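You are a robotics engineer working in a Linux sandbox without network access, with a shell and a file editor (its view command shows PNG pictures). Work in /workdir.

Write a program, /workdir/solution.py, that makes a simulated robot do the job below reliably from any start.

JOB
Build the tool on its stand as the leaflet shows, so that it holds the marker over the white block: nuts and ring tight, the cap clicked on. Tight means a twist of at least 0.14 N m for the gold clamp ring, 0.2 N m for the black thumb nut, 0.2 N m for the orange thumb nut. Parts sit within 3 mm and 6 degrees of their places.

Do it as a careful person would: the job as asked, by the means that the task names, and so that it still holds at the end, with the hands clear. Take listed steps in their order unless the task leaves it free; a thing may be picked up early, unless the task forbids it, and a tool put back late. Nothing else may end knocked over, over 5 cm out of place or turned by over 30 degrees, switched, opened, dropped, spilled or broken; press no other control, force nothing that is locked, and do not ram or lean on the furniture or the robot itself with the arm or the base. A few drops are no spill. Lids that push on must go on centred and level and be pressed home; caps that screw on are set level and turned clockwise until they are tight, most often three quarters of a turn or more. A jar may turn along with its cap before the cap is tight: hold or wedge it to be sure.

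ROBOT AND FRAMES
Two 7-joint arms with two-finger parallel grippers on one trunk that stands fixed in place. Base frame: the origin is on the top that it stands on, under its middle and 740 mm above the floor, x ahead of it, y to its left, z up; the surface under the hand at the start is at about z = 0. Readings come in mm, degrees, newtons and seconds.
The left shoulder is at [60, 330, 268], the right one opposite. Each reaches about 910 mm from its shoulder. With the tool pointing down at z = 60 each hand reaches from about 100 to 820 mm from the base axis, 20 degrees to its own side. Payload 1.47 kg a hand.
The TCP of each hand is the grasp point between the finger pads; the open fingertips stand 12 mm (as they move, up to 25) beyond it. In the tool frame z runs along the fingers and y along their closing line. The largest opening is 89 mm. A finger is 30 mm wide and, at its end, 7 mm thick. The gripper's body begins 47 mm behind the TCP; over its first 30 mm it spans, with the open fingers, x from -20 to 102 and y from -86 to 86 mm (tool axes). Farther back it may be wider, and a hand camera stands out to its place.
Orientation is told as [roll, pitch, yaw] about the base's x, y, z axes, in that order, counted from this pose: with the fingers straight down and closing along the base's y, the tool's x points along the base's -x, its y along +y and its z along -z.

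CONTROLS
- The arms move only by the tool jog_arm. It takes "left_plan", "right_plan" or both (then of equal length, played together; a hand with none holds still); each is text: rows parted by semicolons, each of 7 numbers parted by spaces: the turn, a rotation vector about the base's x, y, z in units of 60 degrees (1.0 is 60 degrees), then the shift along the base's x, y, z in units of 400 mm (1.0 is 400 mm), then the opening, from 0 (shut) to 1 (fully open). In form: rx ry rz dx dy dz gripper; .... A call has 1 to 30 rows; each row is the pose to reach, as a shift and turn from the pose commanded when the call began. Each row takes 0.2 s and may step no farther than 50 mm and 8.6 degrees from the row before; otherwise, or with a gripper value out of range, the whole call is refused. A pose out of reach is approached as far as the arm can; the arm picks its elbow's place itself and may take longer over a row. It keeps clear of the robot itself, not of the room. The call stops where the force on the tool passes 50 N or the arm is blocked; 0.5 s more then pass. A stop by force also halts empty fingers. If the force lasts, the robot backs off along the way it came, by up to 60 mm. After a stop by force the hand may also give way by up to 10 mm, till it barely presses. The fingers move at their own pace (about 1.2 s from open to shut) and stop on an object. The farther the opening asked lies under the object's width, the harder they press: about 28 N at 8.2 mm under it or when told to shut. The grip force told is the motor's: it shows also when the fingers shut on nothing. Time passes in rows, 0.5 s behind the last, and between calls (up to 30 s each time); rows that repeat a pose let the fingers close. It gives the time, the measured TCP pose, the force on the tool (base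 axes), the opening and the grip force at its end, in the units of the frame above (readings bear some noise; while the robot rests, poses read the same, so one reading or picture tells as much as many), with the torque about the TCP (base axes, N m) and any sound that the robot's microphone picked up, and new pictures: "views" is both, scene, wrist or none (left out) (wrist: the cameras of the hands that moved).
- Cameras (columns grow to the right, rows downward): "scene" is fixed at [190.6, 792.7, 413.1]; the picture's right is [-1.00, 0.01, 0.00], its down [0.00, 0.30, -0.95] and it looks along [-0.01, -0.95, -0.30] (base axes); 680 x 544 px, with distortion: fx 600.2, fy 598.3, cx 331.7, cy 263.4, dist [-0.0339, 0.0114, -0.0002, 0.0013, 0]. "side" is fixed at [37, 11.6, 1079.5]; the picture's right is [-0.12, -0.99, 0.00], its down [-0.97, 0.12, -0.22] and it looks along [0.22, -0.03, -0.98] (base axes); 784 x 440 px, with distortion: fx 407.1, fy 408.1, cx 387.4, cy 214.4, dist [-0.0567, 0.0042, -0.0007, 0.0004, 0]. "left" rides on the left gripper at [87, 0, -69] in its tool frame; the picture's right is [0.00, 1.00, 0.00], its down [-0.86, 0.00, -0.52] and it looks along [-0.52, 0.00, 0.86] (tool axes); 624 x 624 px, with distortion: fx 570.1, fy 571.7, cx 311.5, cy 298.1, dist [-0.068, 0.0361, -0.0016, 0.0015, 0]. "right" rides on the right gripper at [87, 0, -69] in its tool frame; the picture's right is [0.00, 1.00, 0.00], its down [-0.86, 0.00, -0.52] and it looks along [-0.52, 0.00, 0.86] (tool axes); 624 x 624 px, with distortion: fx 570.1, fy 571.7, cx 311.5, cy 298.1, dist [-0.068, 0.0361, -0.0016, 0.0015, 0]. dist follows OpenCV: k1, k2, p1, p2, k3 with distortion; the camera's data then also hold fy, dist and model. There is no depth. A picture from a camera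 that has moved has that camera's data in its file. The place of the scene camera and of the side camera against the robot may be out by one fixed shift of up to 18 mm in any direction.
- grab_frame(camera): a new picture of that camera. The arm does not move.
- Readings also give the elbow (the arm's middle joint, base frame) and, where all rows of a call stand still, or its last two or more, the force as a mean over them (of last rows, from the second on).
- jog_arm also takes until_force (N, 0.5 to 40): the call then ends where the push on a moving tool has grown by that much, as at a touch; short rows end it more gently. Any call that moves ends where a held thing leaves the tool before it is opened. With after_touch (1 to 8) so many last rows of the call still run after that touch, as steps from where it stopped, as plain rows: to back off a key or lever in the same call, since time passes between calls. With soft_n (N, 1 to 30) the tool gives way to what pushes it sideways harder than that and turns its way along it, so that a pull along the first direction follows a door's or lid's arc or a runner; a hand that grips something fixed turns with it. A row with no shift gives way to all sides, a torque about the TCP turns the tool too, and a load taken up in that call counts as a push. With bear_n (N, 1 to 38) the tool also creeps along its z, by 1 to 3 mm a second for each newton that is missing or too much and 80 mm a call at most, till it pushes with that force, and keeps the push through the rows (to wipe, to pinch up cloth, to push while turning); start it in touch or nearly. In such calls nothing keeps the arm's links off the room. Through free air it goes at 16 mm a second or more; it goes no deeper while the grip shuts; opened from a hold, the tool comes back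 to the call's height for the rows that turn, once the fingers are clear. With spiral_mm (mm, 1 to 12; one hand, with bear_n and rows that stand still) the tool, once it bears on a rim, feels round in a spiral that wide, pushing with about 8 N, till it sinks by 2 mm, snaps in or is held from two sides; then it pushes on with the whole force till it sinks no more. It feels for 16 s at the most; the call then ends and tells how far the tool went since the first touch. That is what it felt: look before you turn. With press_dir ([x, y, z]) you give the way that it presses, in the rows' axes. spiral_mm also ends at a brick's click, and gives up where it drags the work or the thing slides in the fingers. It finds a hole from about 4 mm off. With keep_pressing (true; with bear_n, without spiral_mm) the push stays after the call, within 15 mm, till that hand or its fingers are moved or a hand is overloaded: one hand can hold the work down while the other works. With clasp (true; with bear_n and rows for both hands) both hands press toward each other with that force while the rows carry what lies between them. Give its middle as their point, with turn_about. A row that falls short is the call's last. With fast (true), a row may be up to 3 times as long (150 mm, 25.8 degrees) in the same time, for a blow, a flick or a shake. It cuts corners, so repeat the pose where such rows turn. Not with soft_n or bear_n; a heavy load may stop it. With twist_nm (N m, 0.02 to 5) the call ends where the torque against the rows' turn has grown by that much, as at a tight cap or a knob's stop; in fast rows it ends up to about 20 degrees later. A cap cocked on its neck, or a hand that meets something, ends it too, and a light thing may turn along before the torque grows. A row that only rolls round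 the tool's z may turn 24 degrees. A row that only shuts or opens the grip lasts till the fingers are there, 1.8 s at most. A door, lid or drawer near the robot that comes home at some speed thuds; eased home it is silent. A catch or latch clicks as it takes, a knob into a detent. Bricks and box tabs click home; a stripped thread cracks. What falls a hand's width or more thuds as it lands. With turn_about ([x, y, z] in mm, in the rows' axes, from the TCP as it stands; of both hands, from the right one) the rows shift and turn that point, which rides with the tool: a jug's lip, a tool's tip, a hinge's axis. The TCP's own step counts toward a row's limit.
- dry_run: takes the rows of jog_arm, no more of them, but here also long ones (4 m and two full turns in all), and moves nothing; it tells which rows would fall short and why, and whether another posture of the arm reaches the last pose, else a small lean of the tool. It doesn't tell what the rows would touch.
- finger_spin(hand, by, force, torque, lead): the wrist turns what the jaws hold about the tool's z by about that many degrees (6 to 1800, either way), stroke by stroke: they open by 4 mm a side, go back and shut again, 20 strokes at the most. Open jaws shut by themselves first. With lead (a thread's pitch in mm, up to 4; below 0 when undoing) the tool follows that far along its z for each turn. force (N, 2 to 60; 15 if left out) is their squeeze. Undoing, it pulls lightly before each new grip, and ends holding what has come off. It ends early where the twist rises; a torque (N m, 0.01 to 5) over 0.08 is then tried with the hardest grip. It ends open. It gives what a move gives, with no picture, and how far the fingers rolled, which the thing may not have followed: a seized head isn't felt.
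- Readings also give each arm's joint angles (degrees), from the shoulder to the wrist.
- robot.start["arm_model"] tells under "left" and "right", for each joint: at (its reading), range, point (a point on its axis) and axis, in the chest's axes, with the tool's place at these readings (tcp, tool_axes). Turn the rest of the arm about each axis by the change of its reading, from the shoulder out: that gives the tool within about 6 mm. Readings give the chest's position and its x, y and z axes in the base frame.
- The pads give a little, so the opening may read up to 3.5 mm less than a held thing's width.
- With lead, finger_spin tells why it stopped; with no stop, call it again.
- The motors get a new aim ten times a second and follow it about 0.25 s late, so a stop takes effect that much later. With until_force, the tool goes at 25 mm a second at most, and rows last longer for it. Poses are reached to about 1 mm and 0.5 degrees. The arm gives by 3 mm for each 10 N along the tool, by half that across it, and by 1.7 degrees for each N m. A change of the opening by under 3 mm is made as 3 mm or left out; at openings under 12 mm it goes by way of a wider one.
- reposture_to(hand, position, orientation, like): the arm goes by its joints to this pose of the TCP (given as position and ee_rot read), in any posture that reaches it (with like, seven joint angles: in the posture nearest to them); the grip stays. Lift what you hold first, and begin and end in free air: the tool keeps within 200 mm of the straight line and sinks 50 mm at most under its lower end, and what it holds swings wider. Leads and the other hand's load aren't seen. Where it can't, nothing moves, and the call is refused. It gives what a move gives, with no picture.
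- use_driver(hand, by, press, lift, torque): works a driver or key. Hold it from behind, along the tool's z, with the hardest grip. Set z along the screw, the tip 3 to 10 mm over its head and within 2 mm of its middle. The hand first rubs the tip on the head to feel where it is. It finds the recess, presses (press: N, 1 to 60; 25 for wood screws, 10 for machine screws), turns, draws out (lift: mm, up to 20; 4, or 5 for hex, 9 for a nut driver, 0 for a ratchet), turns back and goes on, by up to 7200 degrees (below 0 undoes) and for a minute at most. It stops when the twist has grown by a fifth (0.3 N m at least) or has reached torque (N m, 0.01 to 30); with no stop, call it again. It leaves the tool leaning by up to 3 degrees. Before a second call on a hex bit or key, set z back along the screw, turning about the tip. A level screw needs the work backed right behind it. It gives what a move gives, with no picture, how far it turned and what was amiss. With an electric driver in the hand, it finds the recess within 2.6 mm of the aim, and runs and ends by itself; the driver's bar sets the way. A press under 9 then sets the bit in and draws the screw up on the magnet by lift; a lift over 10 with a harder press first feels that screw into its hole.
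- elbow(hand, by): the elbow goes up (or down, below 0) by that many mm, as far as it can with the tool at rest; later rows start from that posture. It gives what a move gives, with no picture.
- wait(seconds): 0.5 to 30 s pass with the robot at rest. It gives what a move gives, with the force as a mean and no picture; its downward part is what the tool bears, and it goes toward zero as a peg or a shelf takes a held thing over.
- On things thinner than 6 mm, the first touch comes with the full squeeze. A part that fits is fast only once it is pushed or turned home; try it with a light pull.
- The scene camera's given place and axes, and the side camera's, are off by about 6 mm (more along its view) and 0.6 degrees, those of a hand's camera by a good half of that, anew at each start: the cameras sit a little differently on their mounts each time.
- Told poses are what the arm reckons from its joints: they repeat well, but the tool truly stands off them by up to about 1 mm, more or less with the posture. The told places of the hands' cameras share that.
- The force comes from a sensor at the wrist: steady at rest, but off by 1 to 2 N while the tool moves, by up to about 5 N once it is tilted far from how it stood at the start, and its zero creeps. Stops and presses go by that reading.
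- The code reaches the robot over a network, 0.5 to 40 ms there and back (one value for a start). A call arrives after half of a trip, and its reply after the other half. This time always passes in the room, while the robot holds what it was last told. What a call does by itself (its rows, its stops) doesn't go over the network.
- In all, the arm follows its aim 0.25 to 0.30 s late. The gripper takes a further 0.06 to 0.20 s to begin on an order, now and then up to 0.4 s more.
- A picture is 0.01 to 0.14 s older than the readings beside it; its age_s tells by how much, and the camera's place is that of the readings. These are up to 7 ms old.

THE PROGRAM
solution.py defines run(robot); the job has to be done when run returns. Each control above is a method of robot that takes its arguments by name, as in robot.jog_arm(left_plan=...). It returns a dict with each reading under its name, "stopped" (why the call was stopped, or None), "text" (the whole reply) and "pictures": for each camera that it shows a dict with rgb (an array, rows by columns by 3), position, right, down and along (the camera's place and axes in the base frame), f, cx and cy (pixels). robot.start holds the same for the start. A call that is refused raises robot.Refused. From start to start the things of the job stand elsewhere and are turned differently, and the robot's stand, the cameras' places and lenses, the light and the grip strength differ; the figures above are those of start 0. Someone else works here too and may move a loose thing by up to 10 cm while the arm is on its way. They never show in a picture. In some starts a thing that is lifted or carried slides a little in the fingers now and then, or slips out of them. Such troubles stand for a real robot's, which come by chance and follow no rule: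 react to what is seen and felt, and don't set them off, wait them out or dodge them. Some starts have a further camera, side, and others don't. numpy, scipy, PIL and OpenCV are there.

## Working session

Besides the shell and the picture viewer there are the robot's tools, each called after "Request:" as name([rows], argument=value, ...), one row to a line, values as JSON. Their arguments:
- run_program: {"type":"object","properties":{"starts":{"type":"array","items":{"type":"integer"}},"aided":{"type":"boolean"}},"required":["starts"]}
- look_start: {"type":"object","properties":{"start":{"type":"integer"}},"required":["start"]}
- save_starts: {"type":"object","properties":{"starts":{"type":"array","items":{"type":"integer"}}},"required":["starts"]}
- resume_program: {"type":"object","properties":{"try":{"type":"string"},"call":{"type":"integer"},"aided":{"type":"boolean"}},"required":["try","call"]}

Start 0 reads:
time_s: 0.0
left_position: [462.7, 17.1, 309.6]
left_ee_rot: [0.0, 0.0, 0.0]
left_force: [0.0, 0.0, 0.0]
left_torque: [0.0, 0.0, 0.0]
left_grip_width: 88.8
left_gripper_force: 0.1
left_joint angles: [27.8, 6.1, 10.7, 96.3, -1.2, 77.7, -141.2]
left_elbow: [128.0, 282.9, 554.0]
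right_position: [370.1, -422.4, 392.6]
right_ee_rot: [0.0, 0.0, 0.0]
right_force: [0.0, 0.0, 0.0]
right_torque: [0.0, 0.0, 0.0]
right_grip_width: 88.8
right_gripper_force: 0.2
right_joint angles: [-59.1, -33.9, 28.2, 115.8, 15.3, 94.7, 146.1]
right_elbow: [17.0, -210.0, 537.0]
chest position: [-0.1, -0.2, 268.0]
chest axes: [[1.0, 0.0, 0.0], [0.0, 1.0, 0.0], [0.0, 0.0, 1.0]]
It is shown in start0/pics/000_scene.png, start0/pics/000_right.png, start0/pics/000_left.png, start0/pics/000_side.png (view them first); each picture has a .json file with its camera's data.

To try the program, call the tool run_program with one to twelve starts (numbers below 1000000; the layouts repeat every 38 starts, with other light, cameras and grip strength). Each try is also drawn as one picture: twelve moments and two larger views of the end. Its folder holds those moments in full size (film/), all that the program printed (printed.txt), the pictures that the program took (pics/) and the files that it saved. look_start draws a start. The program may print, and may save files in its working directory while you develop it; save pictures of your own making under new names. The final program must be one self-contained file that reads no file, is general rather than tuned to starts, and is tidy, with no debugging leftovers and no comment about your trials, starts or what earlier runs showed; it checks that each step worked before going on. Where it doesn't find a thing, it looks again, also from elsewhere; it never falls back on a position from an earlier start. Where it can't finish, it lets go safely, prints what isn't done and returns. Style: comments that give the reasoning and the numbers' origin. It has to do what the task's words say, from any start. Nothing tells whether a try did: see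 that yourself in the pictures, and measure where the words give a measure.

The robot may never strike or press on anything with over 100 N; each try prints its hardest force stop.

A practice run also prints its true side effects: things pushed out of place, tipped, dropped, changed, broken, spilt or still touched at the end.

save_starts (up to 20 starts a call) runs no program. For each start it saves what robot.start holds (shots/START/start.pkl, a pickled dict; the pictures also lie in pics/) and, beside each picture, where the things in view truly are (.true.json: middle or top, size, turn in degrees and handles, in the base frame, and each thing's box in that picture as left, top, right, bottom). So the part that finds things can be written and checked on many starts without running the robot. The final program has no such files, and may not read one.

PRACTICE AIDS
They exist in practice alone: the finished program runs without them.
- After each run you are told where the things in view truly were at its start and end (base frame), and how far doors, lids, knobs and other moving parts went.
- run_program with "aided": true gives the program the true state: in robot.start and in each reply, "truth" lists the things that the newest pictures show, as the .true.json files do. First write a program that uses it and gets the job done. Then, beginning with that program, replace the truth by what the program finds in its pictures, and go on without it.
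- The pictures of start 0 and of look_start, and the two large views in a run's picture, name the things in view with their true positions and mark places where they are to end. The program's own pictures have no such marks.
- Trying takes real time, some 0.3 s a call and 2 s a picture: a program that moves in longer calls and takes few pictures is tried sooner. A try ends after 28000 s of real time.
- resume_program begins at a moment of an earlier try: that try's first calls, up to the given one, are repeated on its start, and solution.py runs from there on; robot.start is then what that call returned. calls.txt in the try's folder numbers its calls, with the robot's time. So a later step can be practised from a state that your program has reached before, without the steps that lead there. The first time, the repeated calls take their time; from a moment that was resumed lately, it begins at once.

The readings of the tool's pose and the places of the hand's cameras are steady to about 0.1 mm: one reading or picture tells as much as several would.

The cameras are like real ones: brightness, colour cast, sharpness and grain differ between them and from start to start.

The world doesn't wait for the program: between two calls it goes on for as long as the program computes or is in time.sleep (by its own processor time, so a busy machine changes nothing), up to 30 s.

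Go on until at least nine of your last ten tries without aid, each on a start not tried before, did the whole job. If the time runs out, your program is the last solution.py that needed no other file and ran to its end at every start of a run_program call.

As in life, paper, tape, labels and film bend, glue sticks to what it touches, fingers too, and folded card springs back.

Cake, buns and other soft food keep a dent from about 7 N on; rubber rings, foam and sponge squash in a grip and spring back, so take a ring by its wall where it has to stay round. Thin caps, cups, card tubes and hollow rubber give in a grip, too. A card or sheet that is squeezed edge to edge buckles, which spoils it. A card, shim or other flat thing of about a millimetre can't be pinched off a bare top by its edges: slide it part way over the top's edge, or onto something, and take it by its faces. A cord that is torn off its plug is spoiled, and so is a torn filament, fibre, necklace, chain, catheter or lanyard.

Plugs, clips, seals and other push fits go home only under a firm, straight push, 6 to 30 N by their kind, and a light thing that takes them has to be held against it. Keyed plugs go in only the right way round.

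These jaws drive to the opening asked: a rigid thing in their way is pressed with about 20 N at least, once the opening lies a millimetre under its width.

```bash
cd /workdir; ls -laR . | head -60; nproc; free -g; python3 -c "import sys,numpy,scipy,cv2,PIL;print(sys.version,numpy.__version__,scipy.__version__,cv2.__version__,PIL.__version__)"
```

```text
.:
total 16
drwxr-xr-x  4 agent agent 4096 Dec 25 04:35 .
drwxr-xr-x 22 root  root  4096 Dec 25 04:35 ..
drwxr-xr-x  2 agent agent 4096 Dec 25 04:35 pics
drwxr-xr-x  3 agent agent 4096 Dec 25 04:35 start0

./pics:
total 8
drwxr-xr-x 2 agent agent 4096 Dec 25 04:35 .
drwxr-xr-x 4 agent agent 4096 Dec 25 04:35 ..

./start0:
total 12
drwxr-xr-x 3 agent agent 4096 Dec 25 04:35 .
drwxr-xr-x 4 agent agent 4096 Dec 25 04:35 ..
drwxr-xr-x 2 agent agent 4096 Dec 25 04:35 pics

./start0/pics:
total 1944
drwxr-xr-x 2 agent agent   4096 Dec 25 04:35 .
drwxr-xr-x 3 agent agent   4096 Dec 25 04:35 ..
-rw-r--r-- 1 agent agent    270 Jan  1  1970 000_left.json
-rw-r--r-- 1 agent agent 538930 Jan  1  1970 000_left.png
-rw-r--r-- 1 agent agent    271 Jan  1  1970 000_right.json
-rw-r--r-- 1 agent agent 408369 Jan  1  1970 000_right.png
-rw-r--r-- 1 agent agent    272 Jan  1  1970 000_scene.json
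-rw-r--r-- 1 agent agent 571769 Jan  1  1970 000_scene.png
-rw-r--r-- 1 agent agent    272 Jan  1  1970 000_side.json
-rw-r--r-- 1 agent agent 438649 Jan  1  1970 000_side.png
2
               total        used        free      shared  buff/cache   available
Mem:               3           0           3           0           0           3
Swap:              0           0           0
3.13.15 (main, Aug  5 2026, 12:25:43) [GCC 15.3.0] 2.3.5 1.16.1 4.12.0 12.3.0
```

View /workdir/start0/pics/000_scene.png

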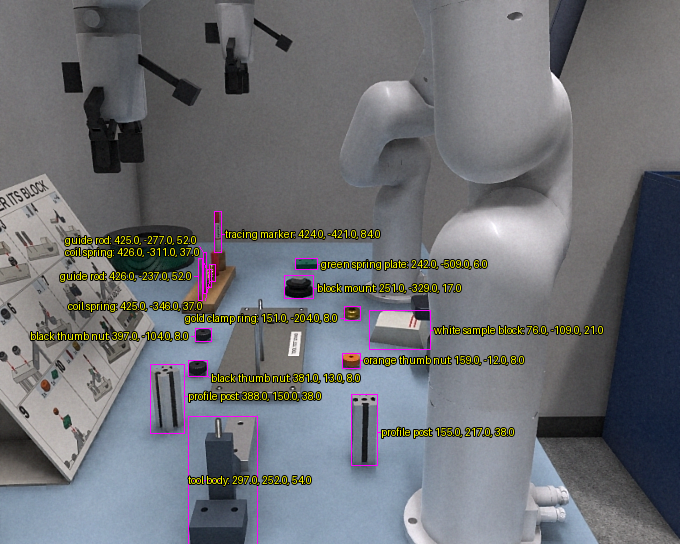

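View /workdir/start0/pics/000_right.png

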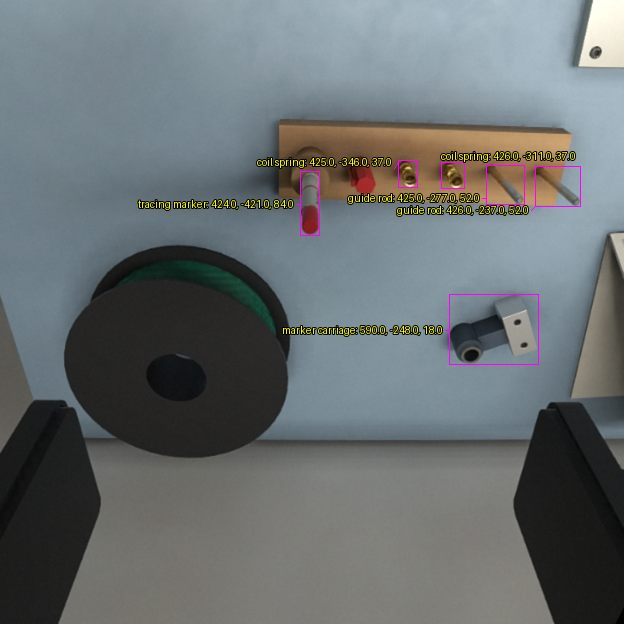

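View /workdir/start0/pics/000_left.png

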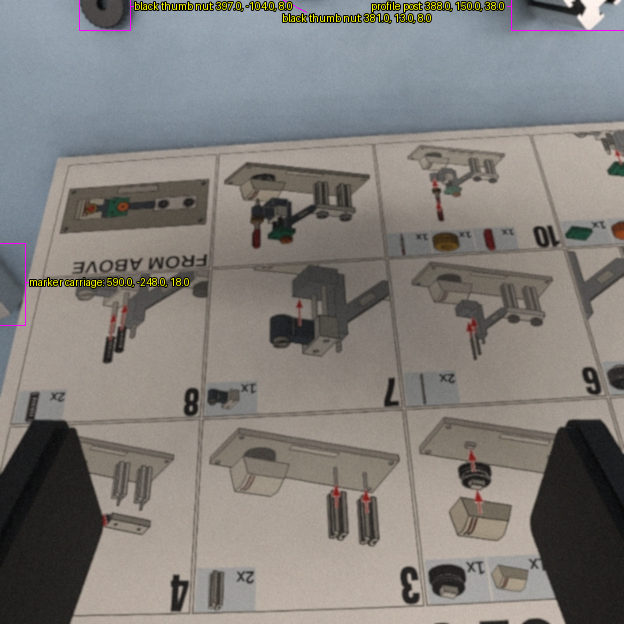

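View /workdir/start0/pics/000_side.png

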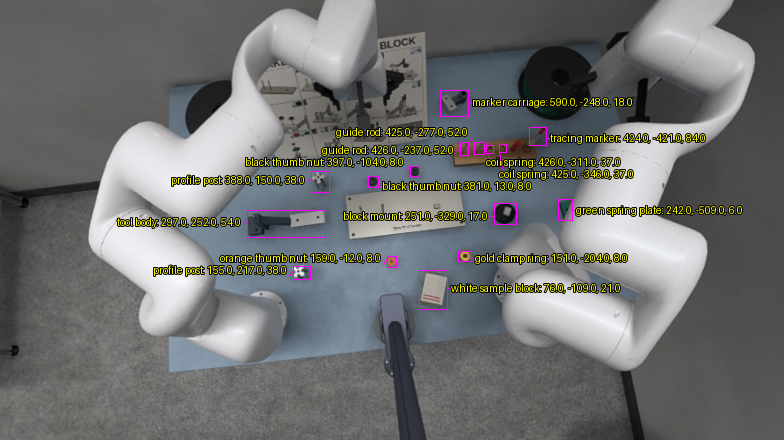

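Request:
save_starts(starts=[0,1,2,3,4,5,6,7,8,9,10,11,12,13,14,15,16,17,18,19])

```text
shots/0: start.pkl, pics/000_scene.true.json, pics/000_right.true.json, pics/000_left.true.json, pics/000_side.true.json
shots/1: start.pkl, pics/000_scene.true.json, pics/000_right.true.json, pics/000_left.true.json, pics/000_side.true.json
shots/2: start.pkl, pics/000_scene.true.json, pics/000_right.true.json, pics/000_left.true.json, pics/000_side.true.json
shots/3: start.pkl, pics/000_scene.true.json, pics/000_right.true.json, pics/000_left.true.json, pics/000_side.true.json
shots/4: start.pkl, pics/000_scene.true.json, pics/000_right.true.json, pics/000_left.true.json, pics/000_side.true.json
shots/5: start.pkl, pics/000_scene.true.json, pics/000_right.true.json, pics/000_left.true.json, pics/000_side.true.json
shots/6: start.pkl, pics/000_scene.true.json, pics/000_right.true.json, pics/000_left.true.json, pics/000_side.true.json
shots/7: start.pkl, pics/000_scene.true.json, pics/000_right.true.json, pics/000_left.true.json, pics/000_side.true.json
shots/8: start.pkl, pics/000_scene.true.json, pics/000_right.true.json, pics/000_left.true.json, pics/000_side.true.json
shots/9: start.pkl, pics/000_scene.true.json, pics/000_right.true.json, pics/000_left.true.json, pics/000_side.true.json
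shots/10: start.pkl, pics/000_scene.true.json, pics/000_right.true.json, pics/000_left.true.json, pics/000_side.true.json
shots/11: start.pkl, pics/000_scene.true.json, pics/000_right.true.json, pics/000_left.true.json, pics/000_side.true.json
shots/12: start.pkl, pics/000_scene.true.json, pics/000_right.true.json, pics/000_left.true.json, pics/000_side.true.json
shots/13: start.pkl, pics/000_scene.true.json, pics/000_right.true.json, pics/000_left.true.json, pics/000_side.true.json
shots/14: start.pkl, pics/000_scene.true.json, pics/000_right.true.json, pics/000_left.true.json, pics/000_side.true.json
shots/15: start.pkl, pics/000_scene.true.json, pics/000_right.true.json, pics/000_left.true.json, pics/000_side.true.json
shots/16: start.pkl, pics/000_scene.true.json, pics/000_right.true.json, pics/000_left.true.json, pics/000_side.true.json
shots/17: start.pkl, pics/000_scene.true.json, pics/000_right.true.json, pics/000_left.true.json, pics/000_side.true.json
shots/18: start.pkl, pics/000_scene.true.json, pics/000_right.true.json, pics/000_left.true.json, pics/000_side.true.json
shots/19: start.pkl, pics/000_scene.true.json, pics/000_right.true.json, pics/000_left.true.json, pics/000_side.true.json
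```

```bash
cd /workdir; cat start0/pics/*.json; ls -R shots | head -40
```

```text
{"position": [376.1, 17.7, 378.9], "right": [-0.0006, 1.0, -0.0009], "down": [0.8552, 0.001, 0.5184], "along": [0.5184, -0.0005, -0.8552], "f": 570.1, "cx": 311.5, "cy": 298.1, "fy": 571.7, "dist": [-0.068, 0.0361, -0.0016, 0.0015, 0], "model": "radial", "age_s": 0.034}{"position": [284.8, -422.3, 462.7], "right": [0.0003, 1.0, -0.0015], "down": [0.8551, 0.0006, 0.5184], "along": [0.5184, -0.0014, -0.8551], "f": 570.1, "cx": 311.5, "cy": 298.1, "fy": 571.7, "dist": [-0.068, 0.0361, -0.0016, 0.0015, 0], "model": "radial", "age_s": 0.03}{"position": [190.6, 792.7, 413.1], "right": [-0.9999, 0.014, 0.0], "down": [0.0042, 0.3026, -0.9531], "along": [-0.0133, -0.953, -0.3026], "f": 600.2, "cx": 331.7, "cy": 263.4, "fy": 598.3, "dist": [-0.0339, 0.0114, -0.0002, 0.0013, 0], "model": "radial", "age_s": 0.019}{"position": [37.0, 11.6, 1079.5], "right": [-0.1185, -0.993, 0.0], "down": [-0.9691, 0.1157, -0.2179], "along": [0.2163, -0.0258, -0.976], "f": 407.1, "cx": 387.4, "cy": 214.4, "fy": 408.1, "dist": [-0.0567, 0.0042, -0.0007, 0.0004, 0], "model": "radial", "age_s": 0.029}shots:
0
1
10
11
12
13
14
15
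16
17
18
19
2
3
4
5
6
7
8
9

shots/0:
pics
start.pkl

shots/0/pics:
000_left.json
000_left.png
000_left.true.json
000_right.json
000_right.png
000_right.true.json
000_scene.json
000_scene.png
000_scene.true.json
000_side.json
000_side.png
000_side.true.json
```

```bash
cd /workdir; cat shots/0/pics/000_side.true.json; echo; python3 -c "
import pickle
s=pickle.load(open('shots/0/start.pkl','rb'))
for k,v in s.items():
    if k=='pictures':
        for c,p in v.items(): print(c,{a:(b.shape if hasattr(b,'shape') and a=='rgb' else b) for a,b in p.items()})
    else: print(k,repr(v))
"; ls shots/*/pics | grep -c side.png
```

```text
{"time_s": 0.0, "things": [{"name": "block mount", "centre": [251.0, -329.0, 17.0], "size": [56.0, 56.0, 34.0], "yaw": -27.0, "tilt": 0, "foot_top_z": [0.0, 34.0], "box": [494, 203, 516, 224]}, {"name": "white sample block", "centre": [76.0, -109.0, 21.0], "size": [90.0, 54.0, 43.0], "yaw": 161.0, "tilt": 0, "foot_top_z": [0.0, 43.0], "box": [419, 270, 447, 309]}, {"name": "profile post", "centre": [388.0, 150.0, 38.0], "size": [25.0, 25.0, 75.0], "yaw": -132.0, "tilt": 0, "foot_top_z": [0.0, 75.0], "box": [311, 171, 329, 192]}, {"name": "profile post", "centre": [155.0, 217.0, 38.0], "size": [25.0, 25.0, 75.0], "yaw": 3.0, "tilt": 0, "foot_top_z": [0.0, 75.0], "box": [293, 266, 310, 279]}, {"name": "tool body", "centre": [297.0, 252.0, 54.0], "size": [203.0, 48.0, 108.0], "yaw": 91.0, "tilt": 0, "foot_top_z": [0.0, 108.0], "box": [247, 210, 325, 237]}, {"name": "guide rod", "centre": [426.0, -237.0, 52.0], "size": [6.0, 6.0, 95.0], "yaw": -91.0, "tilt": 3, "foot_top_z": [4.0, 99.0], "box": [460, 142, 468, 155]}, {"name": "coil spring", "centre": [426.0, -311.0, 37.0], "size": [11.0, 11.0, 34.0], "yaw": -91.0, "tilt": 0, "foot_top_z": [20.0, 54.0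], "box": [486, 145, 493, 153]}, {"name": "guide rod", "centre": [425.0, -277.0, 52.0], "size": [6.0, 6.0, 95.0], "yaw": -91.0, "tilt": 3, "foot_top_z": [4.0, 99.0], "box": [474, 142, 484, 154]}, {"name": "coil spring", "centre": [425.0, -346.0, 37.0], "size": [11.0, 11.0, 34.0], "yaw": -91.0, "tilt": 0, "foot_top_z": [20.0, 54.0], "box": [499, 144, 506, 152]}, {"name": "marker carriage", "centre": [590.0, -248.0, 18.0], "size": [73.0, 48.0, 36.0], "yaw": -66.0, "tilt": 0, "foot_top_z": [0.0, 36.0], "box": [440, 90, 468, 116]}, {"name": "green spring plate", "centre": [242.0, -509.0, 6.0], "size": [44.0, 48.0, 12.0], "yaw": -84.0, "tilt": 0, "foot_top_z": [0.0, 12.0], "box": [558, 199, 572, 220]}, {"name": "tracing marker", "centre": [424.0, -421.0, 84.0], "size": [14.0, 14.0, 122.0], "yaw": -91.0, "tilt": 0, "foot_top_z": [23.0, 145.0], "box": [529, 127, 546, 145]}, {"name": "black thumb nut", "centre": [381.0, 13.0, 8.0], "size": [26.0, 26.0, 15.0], "yaw": 177.0, "tilt": 0, "foot_top_z": [0.0, 15.0], "box": [368, 176, 378, 187]}, {"name": "black thumb nut", "centre": [397.0, -104.0, 8.0], "size": [26.0, 26.0, 15.0], "yaw": -133.0, "tilt": 0, "foot_top_z": [0.0, 15.0], "box": [410, 166, 419, 176]}, {"name": "orange thumb nut", "centre": [159.0, -12.0, 8.0], "size": [26.0, 26.0, 15.0], "yaw": 122.0, "tilt": 0, "foot_top_z": [0.0, 15.0], "box": [387, 256, 396, 267]}, {"name": "gold clamp ring", "centre": [151.0, -204.0, 8.0], "size": [28.0, 28.0, 15.0], "yaw": 133.0, "tilt": 0, "foot_top_z": [0.0, 15.0], "box": [458, 251, 471, 261]}]}
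stopped None
text 'time_s: 0.0\nleft_position: [462.7, 17.1, 309.6]\nleft_ee_rot: [0.0, 0.0, 0.0]\nleft_force: [0.0, 0.0, 0.0]\nleft_torque: [0.0, 0.0, 0.0]\nleft_grip_width: 88.8\nleft_gripper_force: 0.1\nleft_joint angles: [27.8, 6.1, 10.7, 96.3, -1.2, 77.7, -141.2]\nleft_elbow: [128.0, 282.9, 554.0]\nright_position: [370.1, -422.4, 392.6]\nright_ee_rot: [0.0, 0.0, 0.0]\nright_force: [0.0, 0.0, 0.0]\nright_torque: [0.0, 0.0, 0.0]\nright_grip_width: 88.8\nright_gripper_force: 0.2\nright_joint angles: [-59.1, -33.9, 28.2, 115.8, 15.3, 94.7, 146.1]\nright_elbow: [17.0, -210.0, 537.0]\nchest position: [-0.1, -0.2, 268.0]\nchest axes: [[1.0, 0.0, 0.0], [0.0, 1.0, 0.0], [0.0, 0.0, 1.0]]'
time_s 0.0
left_position [462.7, 17.1, 309.6]
left_ee_rot [0.0, 0.0, 0.0]
left_force [0.0, 0.0, 0.0]
left_torque [0.0, 0.0, 0.0]
left_grip_width 88.8
left_gripper_force 0.1
left_joint angles [27.8, 6.1, 10.7, 96.3, -1.2, 77.7, -141.2]
left_elbow [128.0, 282.9, 554.0]
right_position [370.1, -422.4, 392.6]
right_ee_rot [0.0, 0.0, 0.0]
right_force [0.0, 0.0, 0.0]
right_torque [0.0, 0.0, 0.0]
right_grip_width 88.8
right_gripper_force 0.2
right_joint angles [-59.1, -33.9, 28.2, 115.8, 15.3, 94.7, 146.1]
right_elbow [17.0, -210.0, 537.0]
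chest position [-0.1, -0.2, 268.0]
chest axes [[1.0, 0.0, 0.0], [0.0, 1.0, 0.0], [0.0, 0.0, 1.0]]
scene {'position': array([190.6, 792.7, 413.1]), 'right': array([-0.9999,  0.014 ,  0.    ]), 'down': array([ 0.0042,  0.3026, -0.9531]), 'along': array([-0.0133, -0.953 , -0.3026]), 'f': 600.2, 'cx': 331.7, 'cy': 263.4, 'fy': 598.3, 'dist': array([-0.0339,  0.0114, -0.0002,  0.0013,  0.    ]), 'model': 'radial', 'age_s': 0.019, 'rgb': (544, 680, 3)}
right {'position': array([ 284.8, -422.3,  462.7]), 'right': array([ 3.0e-04,  1.0e+00, -1.5e-03]), 'down': array([8.551e-01, 6.000e-04, 5.184e-01]), 'along': array([ 0.5184, -0.0014, -0.8551]), 'f': 570.1, 'cx': 311.5, 'cy': 298.1, 'fy': 571.7, 'dist': array([-0.068 ,  0.0361, -0.0016,  0.0015,  0.    ]), 'model': 'radial', 'age_s': 0.03, 'rgb': (624, 624, 3)}
left {'position': array([376.1,  17.7, 378.9]), 'right': array([-6.e-04,  1.e+00, -9.e-04]), 'down': array([0.8552, 0.001 , 0.5184]), 'along': array([ 5.184e-01, -5.000e-04, -8.552e-01]), 'f': 570.1, 'cx': 311.5, 'cy': 298.1, 'fy': 571.7, 'dist': array([-0.068 ,  0.0361, -0.0016,  0.0015,  0.    ]), 'model': 'radial', 'age_s': 0.034, 'rgb': (624, 624, 3)}
side {'position': array([  37. ,   11.6, 1079.5]), 'right': array([-0.1185, -0.993 ,  0.    ]), 'down': array([-0.9691,  0.1157, -0.2179]), 'along': array([ 0.2163, -0.0258, -0.976 ]), 'f': 407.1, 'cx': 387.4, 'cy': 214.4, 'fy': 408.1, 'dist': array([-0.0567,  0.0042, -0.0007,  0.0004,  0.    ]), 'model': 'radial', 'age_s': 0.029, 'rgb': (440, 784, 3)}
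arm_model {'left': {'at': [27.84, 6.11, 10.69, 96.33, -1.19, 77.68, -141.24], 'range': [[-175.0, 175.0], [-116.0, 118.0], [-175.0, 175.0], [-3.0, 181.0], [-175.0, 175.0], [-95.0, 178.0], [-175.0, 175.0]], 'point': [[60.0, 330.0, 0.0], [60.0, 330.0, 0.0], [87.6, 315.4, 291.4], [128.4, 282.9, 285.9], [403.4, 64.5, 288.4], [403.4, 64.5, 288.4], [462.7, 17.0, 191.4]], 'axis': [[0.0, 0.0, -1.0], [0.4669, 0.8843, 0.0], [-0.0941, 0.0497, -0.9943], [0.6219, 0.7828, -0.0197], [-0.7623, 0.611, 0.2137], [0.6255, 0.7802, 0.0006], [-0.0001, -0.0007, 1.0]], 'slides': [False, False, False, False, False, False, False], 'tcp': [462.7, 17.1, 41.6], 'tool_axes': [[-1.0, -0.0006, -0.0001], [-0.0006, 1.0, 0.0007], [0.0001, 0.0007, -1.0]]}, 'right': {'at': [-59.15, -33.85, 28.19, 115.76, 15.31, 94.66, 146.13], 'range': [[-175.0, 175.0], [-116.0, 118.0], [-175.0, 175.0], [-3.0, 181.0], [-175.0, 175.0], [-95.0, 178.0], [-175.0, 175.0]], 'point': [[60.0, -330.0, 0.0], [60.0, -330.0, 0.0], [-23.7, -189.9, 243.4], [17.3, -210.1, 269.1], [307.1, -380.1, 371.5], [307.1, -380.1, 371.5], [370.2, -422.4, 274.5]], 'axis': [[0.0, 0.0, 1.0], [0.8585, 0.5128, 0.0], [-0.2857, 0.4782, 0.8305], [0.5555, 0.7888, -0.2631], [0.8275, -0.5556, 0.0813], [0.5574, 0.8302, 0.0], [0.0, -0.0001, -1.0]], 'slides': [False, False, False, False, False, False, False], 'tcp': [370.2, -422.4, 124.7], 'tool_axes': [[-1.0, 0.0001, 0.0], [0.0001, 1.0, -0.0001], [0.0, -0.0001, -1.0]]}}
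20
```

Request:
save_starts(starts=[20,21,22,23,24,25,26,27,28,29,30,31,32,33,34,35,36,37])

```text
shots/20: start.pkl, pics/000_scene.true.json, pics/000_right.true.json, pics/000_left.true.json, pics/000_side.true.json
shots/21: start.pkl, pics/000_scene.true.json, pics/000_right.true.json, pics/000_left.true.json, pics/000_side.true.json
shots/22: start.pkl, pics/000_scene.true.json, pics/000_right.true.json, pics/000_left.true.json, pics/000_side.true.json
shots/23: start.pkl, pics/000_scene.true.json, pics/000_right.true.json, pics/000_left.true.json, pics/000_side.true.json
shots/24: start.pkl, pics/000_scene.true.json, pics/000_right.true.json, pics/000_left.true.json, pics/000_side.true.json
shots/25: start.pkl, pics/000_scene.true.json, pics/000_right.true.json, pics/000_left.true.json, pics/000_side.true.json
shots/26: start.pkl, pics/000_scene.true.json, pics/000_right.true.json, pics/000_left.true.json, pics/000_side.true.json
shots/27: start.pkl, pics/000_scene.true.json, pics/000_right.true.json, pics/000_left.true.json, pics/000_side.true.json
shots/28: start.pkl, pics/000_scene.true.json, pics/000_right.true.json, pics/000_left.true.json, pics/000_side.true.json
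shots/29: start.pkl, pics/000_scene.true.json, pics/000_right.true.json, pics/000_left.true.json, pics/000_side.true.json
shots/30: start.pkl, pics/000_scene.true.json, pics/000_right.true.json, pics/000_left.true.json, pics/000_side.true.json
shots/31: start.pkl, pics/000_scene.true.json, pics/000_right.true.json, pics/000_left.true.json, pics/000_side.true.json
shots/32: start.pkl, pics/000_scene.true.json, pics/000_right.true.json, pics/000_left.true.json, pics/000_side.true.json
shots/33: start.pkl, pics/000_scene.true.json, pics/000_right.true.json, pics/000_left.true.json, pics/000_side.true.json
shots/34: start.pkl, pics/000_scene.true.json, pics/000_right.true.json, pics/000_left.true.json, pics/000_side.true.json
shots/35: start.pkl, pics/000_scene.true.json, pics/000_right.true.json, pics/000_left.true.json, pics/000_side.true.json
shots/36: start.pkl, pics/000_scene.true.json, pics/000_right.true.json, pics/000_left.true.json, pics/000_side.true.json
shots/37: start.pkl, pics/000_scene.true.json, pics/000_right.true.json, pics/000_left.true.json, pics/000_side.true.json
```

```bash
cd /workdir; mkdir -p dev view; cat > dev/mont.py <<'E'
import sys,cv2,numpy as np
def mont(files,out,cols=3,scale=1.0,labels=None):
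    ims=[cv2.imread(f) if isinstance(f,str) else f for f in files]
    ims=[cv2.resize(i,None,fx=scale,fy=scale,interpolation=cv2.INTER_AREA if scale<1 else cv2.INTER_CUBIC) for i in ims]
    h=max(i.shape[0] for i in ims);w=max(i.shape[1] for i in ims)
    rows=(len(ims)+cols-1)//cols
    M=np.zeros((rows*h,cols*w,3),np.uint8)
    for k,i in enumerate(ims):
        r,c=divmod(k,cols);M[r*h:r*h+i.shape[0],c*w:c*w+i.shape[1]]=i
        if labels: cv2.putText(M,str(labels[k]),(c*w+4,r*h+16),0,0.5,(0,255,255),1)
    cv2.imwrite(out,M)
if __name__=='__main__':
    mont(sys.argv[4:],sys.argv[1],int(sys.argv[2]),float(sys.argv[3]),[f.split('/')[-1][:-4] for f in sys.argv[4:]])
E
python3 -c "
import sys;sys.path.insert(0,'dev')
from mont import mont
mont([f'shots/{i}/pics/000_side.png' for i in range(1,7)],'view/a.png',2,1.0,list(range(1,7)))
"
python3 - <<'E'
import json,glob,pickle
for i in range(38):
    T={}
    for c in ['side','scene','left','right']:
        for t in json.load(open(f'shots/{i}/pics/000_{c}.true.json'))['things']:
            T[(t['name'],tuple(t['centre']))]=t
    s=pickle.load(open(f'shots/{i}/start.pkl','rb'))
    print(i,len(T),s['left_position'],s['right_position'],s['chest position'],s['left_ee_rot'],s['right_ee_rot'])
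    print('   ',' | '.join(f"{k[0].split()[-1][:4]} {int(k[1][0])},{int(k[1][1])},{int(t['yaw'])}" for k,t in sorted(T.items())))
E
```

```text
0 16 [462.7, 17.1, 309.6] [370.1, -422.4, 392.6] [-0.1, -0.2, 268.0] [0.0, 0.0, 0.0] [0.0, 0.0, 0.0]
    nut 381,13,177 | nut 397,-104,-133 | moun 251,-329,-27 | spri 425,-346,-91 | spri 426,-311,-91 | ring 151,-204,133 | plat 242,-509,-84 | rod 425,-277,-91 | rod 426,-237,-91 | carr 590,-248,-66 | nut 159,-12,122 | post 155,217,3 | post 388,150,-132 | body 297,252,91 | mark 424,-421,-91 | bloc 76,-109,161
1 16 [403.3, 227.2, 330.8] [369.7, -128.8, 367.3] [-0.1, 0.1, 267.9] [0.0, -0.1, 0.2] [0.0, 0.0, 0.0]
    nut 387,97,-4 | nut 451,150,-65 | moun 184,17,-157 | spri 424,-126,-94 | spri 426,-91,-94 | ring 267,-207,-1 | plat 157,-129,-47 | rod 427,-57,-94 | rod 430,-17,-94 | carr 361,-292,-126 | nut 315,348,179 | post 183,449,-74 | post 437,332,-140 | body 376,533,-174 | mark 419,-200,-94 | bloc 236,-328,72
2 16 [400.9, 458.7, 295.4] [499.6, 10.8, 299.0] [-0.2, -0.0, 268.1] [0.0, 0.0, -0.1] [0.1, 0.0, 0.0]
    nut 422,534,-114 | nut 449,226,-165 | moun 365,-215,157 | spri 401,5,-105 | spri 410,39,-105 | ring 278,-11,79 | plat 142,199,-121 | rod 418,72,-105 | rod 428,110,-105 | carr 110,27,158 | nut 428,461,-166 | post 290,628,110 | post 401,285,70 | body 193,468,-140 | mark 381,-67,-105 | bloc 156,-117,103
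3 16 [378.8, 98.6, 380.3] [355.3, -165.4, 324.9] [0.0, -0.0, 267.9] [0.0, 0.0, -0.1] [0.0, 0.0, 0.0]
    nut 401,-77,95 | nut 479,263,-34 | moun 338,-277,-33 | spri 445,-247,-90 | spri 445,-212,-90 | ring 251,-496,58 | plat 193,-175,167 | rod 443,-178,-90 | rod 443,-138,-90 | carr 434,39,-138 | nut 329,447,-49 | post 190,302,-99 | post 266,385,-95 | body 389,226,93 | mark 445,-322,-90 | bloc 199,-356,41
4 16 [388.9, 251.1, 323.6] [441.4, -139.9, 290.9] [0.2, -0.1, 267.9] [0.0, -0.1, 0.1] [0.1, 0.0, 0.0]
    nut 110,167,-144 | nut 357,456,94 | moun 457,-79,-80 | spri 351,3,-89 | spri 352,-32,-89 | ring 245,-216,-6 | plat 349,-257,178 | rod 348,77,-89 | rod 349,37,-89 | carr 202,-102,-161 | nut 358,163,162 | post 332,384,-144 | post 364,527,-29 | body 237,490,98 | mark 353,-107,-89 | bloc 12,130,-155
5 16 [462.6, 14.7, 334.5] [368.2, -433.3, 327.0] [-0.0, -0.1, 268.0] [0.1, 0.1, 0.1] [0.1, 0.0, 0.0]
    nut 336,152,108 | nut 471,119,31 | moun 301,-388,-68 | spri 428,-312,-88 | spri 430,-347,-88 | ring 191,-489,120 | plat 442,-167,118 | rod 424,-238,-88 | rod 426,-278,-88 | carr 430,-7,-170 | nut 457,227,-93 | post 295,245,55 | post 459,-104,1 | body 134,147,-73 | mark 432,-422,-88 | bloc 410,-519,-76
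6 16 [380.6, 263.3, 380.4] [382.1, -88.0, 379.8] [-0.0, 0.1, 267.9] [0.0, 0.0, 0.1] [-0.1, -0.2, -0.1]
    nut 295,540,177 | nut 454,199,63 | moun 436,120,-40 | spri 424,-113,-83 | spri 429,-147,-83 | ring 396,-332,-163 | plat 143,-8,-157 | rod 414,-39,-83 | rod 419,-79,-83 | carr 53,-117,114 | nut 401,241,-135 | post 316,372,72 | post 410,366,-13 | body 212,468,173 | mark 438,-222,-83 | bloc 264,-120,-123
7 16 [462.6, -18.0, 353.7] [349.5, -523.6, 394.4] [-0.0, -0.1, 267.9] [0.0, 0.0, 0.1] [0.0, 0.0, 0.0]
    nut 335,322,-167 | nut 395,-37,61 | moun 191,-443,-132 | spri 417,-455,-95 | spri 420,-420,-95 | ring 338,-361,-148 | plat 289,-629,106 | rod 421,-386,-95 | rod 424,-346,-95 | carr 408,-125,6 | nut 133,-54,78 | post 341,187,168 | post 406,33,-83 | body 198,182,27 | mark 410,-530,-95 | bloc 402,-658,43
8 16 [384.8, 72.7, 365.9] [338.7, -196.9, 341.2] [-0.0, 0.1, 267.9] [0.0, 0.0, 0.0] [0.0, 0.0, 0.0]
    nut 142,204,-160 | nut 185,367,50 | moun 113,-192,135 | spri 401,-265,-105 | spri 410,-231,-105 | ring 278,-382,-179 | plat 412,29,52 | rod 416,-198,-105 | rod 427,-159,-105 | carr 124,69,160 | nut 408,-48,-139 | post 356,338,-148 | post 468,152,-129 | body 271,341,-103 | mark 382,-337,-105 | bloc 235,-259,-128
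9 16 [462.0, -25.8, 308.5] [345.0, -427.0, 361.1] [0.1, -0.0, 268.1] [0.0, 0.0, 0.0] [0.0, 0.0, 0.0]
    nut 97,-35,-55 | nut 377,-143,47 | moun 39,-118,42 | spri 373,-403,-93 | spri 375,-368,-93 | ring 313,-605,-49 | plat 252,-382,80 | rod 375,-334,-93 | rod 377,-294,-93 | carr 515,-372,-94 | nut 391,153,-116 | post 264,90,124 | post 344,16,119 | body 103,123,77 | mark 370,-478,-93 | bloc 193,-539,-16
10 16 [463.0, -4.0, 289.8] [350.4, -480.9, 380.0] [0.0, -0.1, 267.8] [0.0, 0.0, 0.0] [0.1, 0.0, 0.0]
    nut 107,14,-14 | nut 411,-11,-3 | moun 149,-474,52 | spri 426,-522,-90 | spri 426,-487,-90 | ring 292,-463,19 | plat 587,-559,74 | rod 425,-453,-90 | rod 425,-413,-90 | carr 418,-294,-76 | nut 96,-120,-167 | post 258,-51,-83 | post 441,-215,174 | body 268,102,-1 | mark 425,-597,-90 | bloc 337,-728,-67
11 16 [389.8, 38.0, 290.3] [461.1, -433.6, 296.8] [0.1, -0.2, 268.0] [0.0, -0.1, 0.1] [0.0, 0.0, 0.1]
    nut 369,356,29 | nut 476,223,-172 | moun 273,-198,26 | spri 394,-286,-105 | spri 403,-253,-105 | ring 296,-340,-47 | plat 516,-333,61 | rod 410,-220,-105 | rod 421,-181,-105 | carr 305,-519,-94 | nut 409,53,151 | post 357,449,-66 | post 416,195,-139 | body 201,288,-115 | mark 374,-359,-105 | bloc 224,-428,-89
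12 16 [429.7, 174.4, 289.7] [407.4, -220.3, 330.7] [-0.1, 0.1, 268.0] [-0.1, -0.1, 0.1] [0.0, 0.0, -0.1]
    nut 147,203,81 | nut 403,50,4 | moun 70,-169,-22 | spri 420,-235,-90 | spri 420,-200,-90 | ring 287,-265,-136 | plat 431,-39,141 | rod 418,-166,-90 | rod 418,-126,-90 | carr 546,-183,-104 | nut 410,383,127 | post 253,409,95 | post 437,285,-77 | body 226,278,176 | mark 420,-310,-90 | bloc 176,-328,-94
13 16 [369.1, 523.7, 334.3] [461.8, 25.8, 332.8] [-0.0, -0.1, 268.0] [0.1, 0.0, 0.0] [0.0, 0.0, 0.0]
    nut 296,574,115 | nut 367,432,0 | moun 153,-89,11 | spri 407,-1,-93 | spri 409,34,-93 | ring 511,-92,-11 | plat 124,-210,-151 | rod 409,68,-93 | rod 411,108,-93 | carr 117,204,-154 | nut 434,208,47 | post 387,290,98 | post 415,422,-52 | body 215,528,-88 | mark 403,-76,-93 | bloc 298,-47,-136
14 16 [372.6, 119.4, 373.1] [324.3, -220.2, 365.3] [0.1, -0.1, 267.9] [0.0, 0.0, 0.0] [0.0, 0.0, 0.0]
    nut 133,74,93 | nut 212,89,-5 | moun 152,5,80 | spri 382,-238,-78 | spri 390,-272,-78 | ring 265,-386,22 | plat 610,-171,-125 | rod 365,-166,-78 | rod 374,-205,-78 | carr 160,-129,157 | nut 145,259,-86 | post 162,137,-144 | post 404,344,-34 | body 413,179,77 | mark 405,-346,-78 | bloc 253,-234,-114
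15 16 [318.1, -40.5, 394.4] [402.5, -384.6, 301.2] [0.1, -0.1, 268.1] [0.0, -0.1, 0.0] [0.0, 0.0, 0.0]
    nut 20,206,31 | nut 353,116,-2 | moun 376,-197,-22 | spri 328,-429,-107 | spri 338,-396,-107 | ring 498,-361,126 | plat 0,-218,-158 | rod 346,-363,-107 | rod 358,-325,-107 | carr 213,-397,-86 | nut 182,162,-62 | post 188,340,112 | post 399,267,-104 | body 193,70,-177 | mark 305,-501,-107 | bloc 279,-592,-176
16 16 [462.6, -3.7, 374.0] [369.8, -413.8, 389.2] [0.1, 0.1, 268.0] [0.0, 0.0, 0.0] [0.0, 0.0, 0.0]
    nut 264,177,4 | nut 370,-64,36 | moun 153,-189,89 | spri 437,-261,-85 | spri 440,-296,-85 | ring 462,-511,-161 | plat 178,-332,90 | rod 430,-187,-85 | rod 433,-227,-85 | carr 269,-300,79 | nut 316,296,-130 | post 387,130,72 | post 413,291,62 | body 130,67,-94 | mark 446,-371,-85 | bloc 133,-529,-77
17 16 [386.1, 256.0, 291.4] [381.1, -90.5, 383.1] [-0.0, -0.1, 268.0] [-0.1, 0.0, 0.1] [-0.1, -0.1, 0.0]
    nut 380,402,118 | nut 410,-9,-98 | moun 292,-181,-114 | spri 395,-239,-92 | spri 396,-204,-92 | ring 145,-226,39 | plat 211,-444,16 | rod 395,-170,-92 | rod 397,-130,-92 | carr 438,76,7 | nut 363,495,92 | post 375,295,-175 | post 456,414,-170 | body 273,329,-121 | mark 392,-314,-92 | bloc 164,45,23
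18 16 [319.4, 24.8, 394.0] [382.6, -355.3, 327.2] [0.0, -0.0, 268.0] [0.0, 0.0, -0.1] [0.0, 0.1, 0.0]
    nut 433,79,5 | nut 453,237,-120 | moun 291,-374,-121 | spri 428,-276,-93 | spri 430,-241,-93 | ring 539,-260,-171 | plat 180,-33,-1 | rod 430,-207,-93 | rod 432,-167,-93 | carr 327,-202,-49 | nut 415,-38,96 | post 398,133,-70 | post 456,157,-178 | body 225,422,59 | mark 424,-351,-93 | bloc 92,-138,131
19 16 [389.4, 34.4, 336.8] [317.9, -228.8, 386.1] [-0.1, 0.2, 267.9] [0.0, 0.2, 0.2] [0.0, 0.0, 0.1]
    nut 238,315,152 | nut 413,249,-30 | moun 216,-302,-98 | spri 367,-334,-83 | spri 371,-369,-83 | ring 528,-266,-7 | plat 445,-146,25 | rod 357,-261,-83 | rod 361,-301,-83 | carr 151,-175,-147 | nut 126,239,-81 | post 299,165,170 | post 327,264,150 | body 115,41,-83 | mark 380,-443,-83 | bloc 350,-547,-1
20 16 [462.1, 25.2, 365.5] [388.7, -403.4, 378.8] [-0.1, 0.0, 268.1] [0.0, 0.0, 0.0] [0.1, 0.0, 0.0]
    nut 356,332,21 | nut 437,106,-158 | moun 411,-140,-30 | spri 401,-353,-94 | spri 404,-318,-94 | ring 236,-407,-172 | plat 64,-101,55 | rod 404,-284,-94 | rod 407,-244,-94 | carr 560,-336,-75 | nut 127,168,-153 | post 214,131,176 | post 407,-51,6 | body 292,277,86 | mark 396,-427,-94 | bloc 399,-550,-145
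21 16 [502.7, 15.5, 316.5] [332.5, -321.6, 375.8] [-0.0, 0.0, 267.8] [0.0, 0.0, 0.2] [0.0, 0.0, 0.0]
    nut 233,164,-105 | nut 292,355,-157 | moun 356,-290,45 | spri 449,-369,-94 | spri 451,-334,-94 | ring 365,-367,-102 | plat 310,-566,163 | rod 452,-300,-94 | rod 454,-260,-94 | carr 162,-448,167 | nut 113,248,111 | post 345,315,-54 | post 366,408,32 | body 389,94,118 | mark 444,-444,-94 | bloc 226,-342,-88
22 16 [348.7, 177.1, 332.5] [362.2, -148.9, 355.1] [0.0, -0.1, 268.2] [0.0, 0.0, 0.0] [-0.1, 0.0, 0.1]
    nut 332,247,26 | nut 396,409,178 | moun 126,-94,54 | spri 372,-202,-107 | spri 382,-169,-107 | ring 385,-396,34 | plat 495,-183,-140 | rod 391,-136,-107 | rod 402,-98,-107 | carr 154,54,-145 | nut 405,82,-127 | post 171,282,40 | post 400,247,-135 | body 270,376,-87 | mark 350,-274,-107 | bloc 136,-215,106
23 16 [367.6, 133.1, 386.4] [347.8, -180.1, 336.3] [-0.0, -0.1, 268.2] [0.0, 0.1, -0.1] [0.0, 0.0, 0.0]
    nut 216,355,55 | nut 412,88,-123 | moun 303,-215,-138 | spri 426,-197,-80 | spri 433,-232,-80 | ring 224,-315,-177 | plat 315,-462,79 | rod 412,-125,-80 | rod 419,-164,-80 | carr 407,-41,5 | nut 137,283,7 | post 175,169,-137 | post 471,443,-81 | body 390,325,-93 | mark 446,-305,-80 | bloc 141,-173,-84
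24 16 [375.1, 113.0, 340.0] [348.2, -180.2, 340.6] [-0.1, 0.1, 268.0] [0.0, 0.0, 0.0] [0.0, -0.1, -0.3]
    nut 322,236,-109 | nut 441,446,-28 | moun 403,13,172 | spri 403,-285,-104 | spri 411,-251,-104 | ring 232,-336,9 | plat 292,-199,145 | rod 417,-218,-104 | rod 427,-179,-104 | carr 297,-430,-80 | nut 150,9,-111 | post 122,67,159 | post 273,476,-21 | body 193,300,-118 | mark 385,-358,-104 | bloc 571,-150,74
25 16 [462.8, -5.0, 323.0] [445.7, -457.5, 350.8] [-0.2, -0.0, 268.2] [0.0, 0.0, 0.0] [-0.1, -0.1, 0.1]
    nut 265,203,7 | nut 448,-77,122 | moun 197,-456,-100 | spri 388,-282,-96 | spri 392,-247,-96 | ring 465,-189,-96 | plat 282,-391,-123 | rod 394,-213,-96 | rod 398,-174,-96 | carr 283,-270,-135 | post 139,123,-77 | post 183,253,-168 | cap 384,-318,-96 | body 402,252,64 | mark 380,-357,-96 | bloc 152,-103,96
26 16 [501.1, 88.9, 331.0] [367.1, -333.7, 305.4] [0.1, 0.0, 268.1] [0.0, 0.0, 0.0] [-0.1, -0.1, 0.1]
    nut 342,92,-12 | nut 398,353,22 | moun 222,-327,10 | spri 359,-173,-84 | spri 363,-208,-84 | ring 322,-349,-40 | plat 120,-149,132 | rod 348,-100,-83 | rod 353,-139,-83 | carr 41,-144,-99 | nut 326,365,-6 | post 286,210,-24 | post 403,251,171 | body 204,340,92 | mark 371,-282,-84 | bloc 481,-267,108
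27 16 [390.5, -30.5, 315.1] [403.4, -503.8, 289.7] [-0.2, -0.1, 268.1] [-0.1, 0.0, 0.0] [0.0, 0.0, -0.1]
    nut 420,-37,-138 | nut 426,29,-27 | moun 181,-394,-144 | spri 406,-328,-98 | spri 411,-294,-98 | ring 358,-506,93 | plat 245,-584,-82 | rod 414,-260,-98 | rod 420,-220,-98 | carr 279,-355,-84 | nut 525,204,144 | post 319,172,-64 | post 403,-100,-12 | body 133,166,104 | mark 395,-403,-98 | bloc 128,-198,103
28 16 [405.0, 224.2, 331.4] [380.6, -91.3, 296.0] [0.0, 0.2, 268.1] [0.0, -0.1, 0.1] [0.0, 0.0, 0.1]
    nut 437,89,110 | nut 457,403,91 | moun 428,159,-7 | spri 435,-104,-92 | spri 436,-69,-92 | ring 246,-360,123 | plat 273,-89,-82 | rod 435,-35,-92 | rod 436,5,-92 | carr 305,-207,111 | nut 184,129,-139 | post 294,397,-55 | post 375,435,-50 | body 176,594,-169 | mark 433,-179,-92 | bloc 164,-44,163
29 16 [369.3, 278.9, 353.7] [374.9, -111.8, 390.4] [-0.1, -0.1, 268.1] [0.0, 0.0, 0.1] [0.1, 0.0, 0.1]
    nut 162,271,-81 | nut 411,143,87 | moun 206,-103,-12 | spri 446,-38,-89 | spri 446,-3,-89 | ring 300,-91,-16 | plat 280,-224,-23 | rod 443,71,-89 | rod 444,31,-89 | carr 116,25,149 | nut 475,186,129 | post 154,131,127 | post 420,188,-88 | body 263,492,83 | mark 447,-113,-89 | bloc 381,-193,9
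30 16 [502.6, -21.8, 285.4] [186.1, -710.4, 296.7] [0.1, 0.1, 267.8] [0.0, 0.0, 0.0] [0.0, 0.0, 0.0]
    nut 399,17,170 | nut 402,-69,-157 | moun 203,-532,-22 | spri 402,-534,-100 | spri 407,-499,-100 | ring 396,-347,165 | plat 231,-728,-22 | rod 411,-465,-99 | rod 418,-426,-99 | carr 506,-559,70 | nut 416,-285,136 | post 117,74,104 | post 266,109,-68 | body 201,-76,-164 | mark 389,-608,-100 | bloc 371,-744,-84
31 16 [357.8, 160.0, 368.7] [375.2, -111.0, 293.6] [0.0, -0.0, 267.9] [-0.2, 0.0, 0.0] [0.0, 0.0, 0.1]
    nut 270,373,93 | nut 428,149,54 | moun 278,-81,-47 | spri 402,-101,-102 | spri 409,-67,-102 | ring 87,-65,-13 | plat 143,-236,101 | rod 415,-33,-102 | rod 423,6,-102 | carr 380,-299,-169 | nut 286,491,103 | post 184,255,135 | post 467,432,94 | body 368,424,-91 | mark 387,-175,-102 | bloc 141,84,20
32 16 [421.8, 327.0, 286.0] [384.1, -76.0, 304.0] [-0.2, 0.1, 267.9] [0.0, -0.1, 0.0] [0.0, 0.0, 0.1]
    nut 211,351,-42 | nut 395,350,180 | moun 528,-102,41 | spri 417,-82,-88 | spri 418,-117,-88 | ring 94,45,-141 | plat 147,-256,138 | rod 413,-9,-88 | rod 414,-49,-88 | carr 283,-276,21 | nut 418,225,110 | post 183,289,-27 | post 355,423,96 | body 228,518,-7 | mark 421,-192,-88 | bloc 314,-131,140
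33 16 [527.7, 83.3, 363.7] [312.5, -235.7, 376.3] [-0.1, 0.1, 268.0] [0.0, 0.0, 0.1] [0.0, 0.0, 0.0]
    nut 182,13,146 | nut 320,408,39 | moun 304,-265,-133 | spri 437,-296,-85 | spri 440,-331,-85 | ring 401,-520,61 | plat 261,-456,-110 | rod 429,-223,-85 | rod 432,-263,-85 | carr 429,-111,61 | nut 472,67,106 | post 405,64,180 | post 421,315,153 | body 141,193,8 | mark 447,-406,-85 | bloc 198,-364,173
34 16 [324.8, 218.1, 382.9] [383.3, -80.6, 312.9] [0.1, 0.1, 267.9] [0.0, 0.1, 0.0] [0.0, 0.0, 0.0]
    nut 153,175,-105 | nut 205,229,37 | moun 290,-78,36 | spri 401,-158,-83 | spri 405,-193,-83 | ring 311,-249,10 | plat 128,101,-75 | rod 390,-85,-83 | rod 395,-125,-83 | carr 440,106,-18 | nut 417,479,166 | post 304,545,130 | post 407,230,7 | body 152,502,99 | mark 414,-267,-83 | bloc 199,-218,140
35 16 [371.8, 122.0, 382.0] [407.4, -219.6, 289.6] [-0.0, -0.2, 268.0] [0.0, 0.0, 0.1] [0.0, -0.1, 0.0]
    nut 119,204,-90 | nut 338,231,17 | moun 184,50,109 | spri 347,-222,-128 | spri 368,-194,-128 | ring 191,-132,168 | plat 428,15,-96 | rod 388,-167,-128 | rod 413,-135,-128 | carr 140,-218,-91 | nut 182,158,-14 | post 437,245,-29 | post 447,80,-130 | body 274,324,-89 | mark 300,-281,-128 | bloc 383,-385,84
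36 16 [404.4, 225.0, 312.9] [375.4, -111.8, 341.3] [-0.2, 0.2, 267.9] [0.0, 0.0, 0.1] [0.0, 0.0, 0.1]
    nut 221,282,109 | nut 306,393,-110 | moun 439,-372,-103 | spri 402,-157,-86 | spri 404,-192,-86 | ring 590,-138,-141 | plat 199,-125,-143 | rod 396,-84,-86 | rod 398,-124,-86 | carr 151,48,172 | nut 196,115,141 | post 327,484,-41 | post 452,435,32 | body 420,220,-112 | mark 409,-267,-86 | bloc 270,-224,-91
37 16 [462.8, -14.1, 337.8] [363.1, -395.7, 388.5] [0.1, -0.1, 268.0] [0.0, 0.0, 0.0] [0.1, 0.1, 0.0]
    nut 408,-20,107 | nut 412,71,-101 | moun 110,-18,-133 | spri 418,-189,-90 | spri 418,-154,-90 | ring 448,-422,57 | plat 182,-139,44 | rod 416,-120,-90 | rod 416,-80,-90 | carr 338,-431,-88 | nut 411,398,-70 | post 124,236,49 | post 353,332,27 | body 488,301,-176 | mark 419,-264,-90 | bloc 313,-322,-78
```

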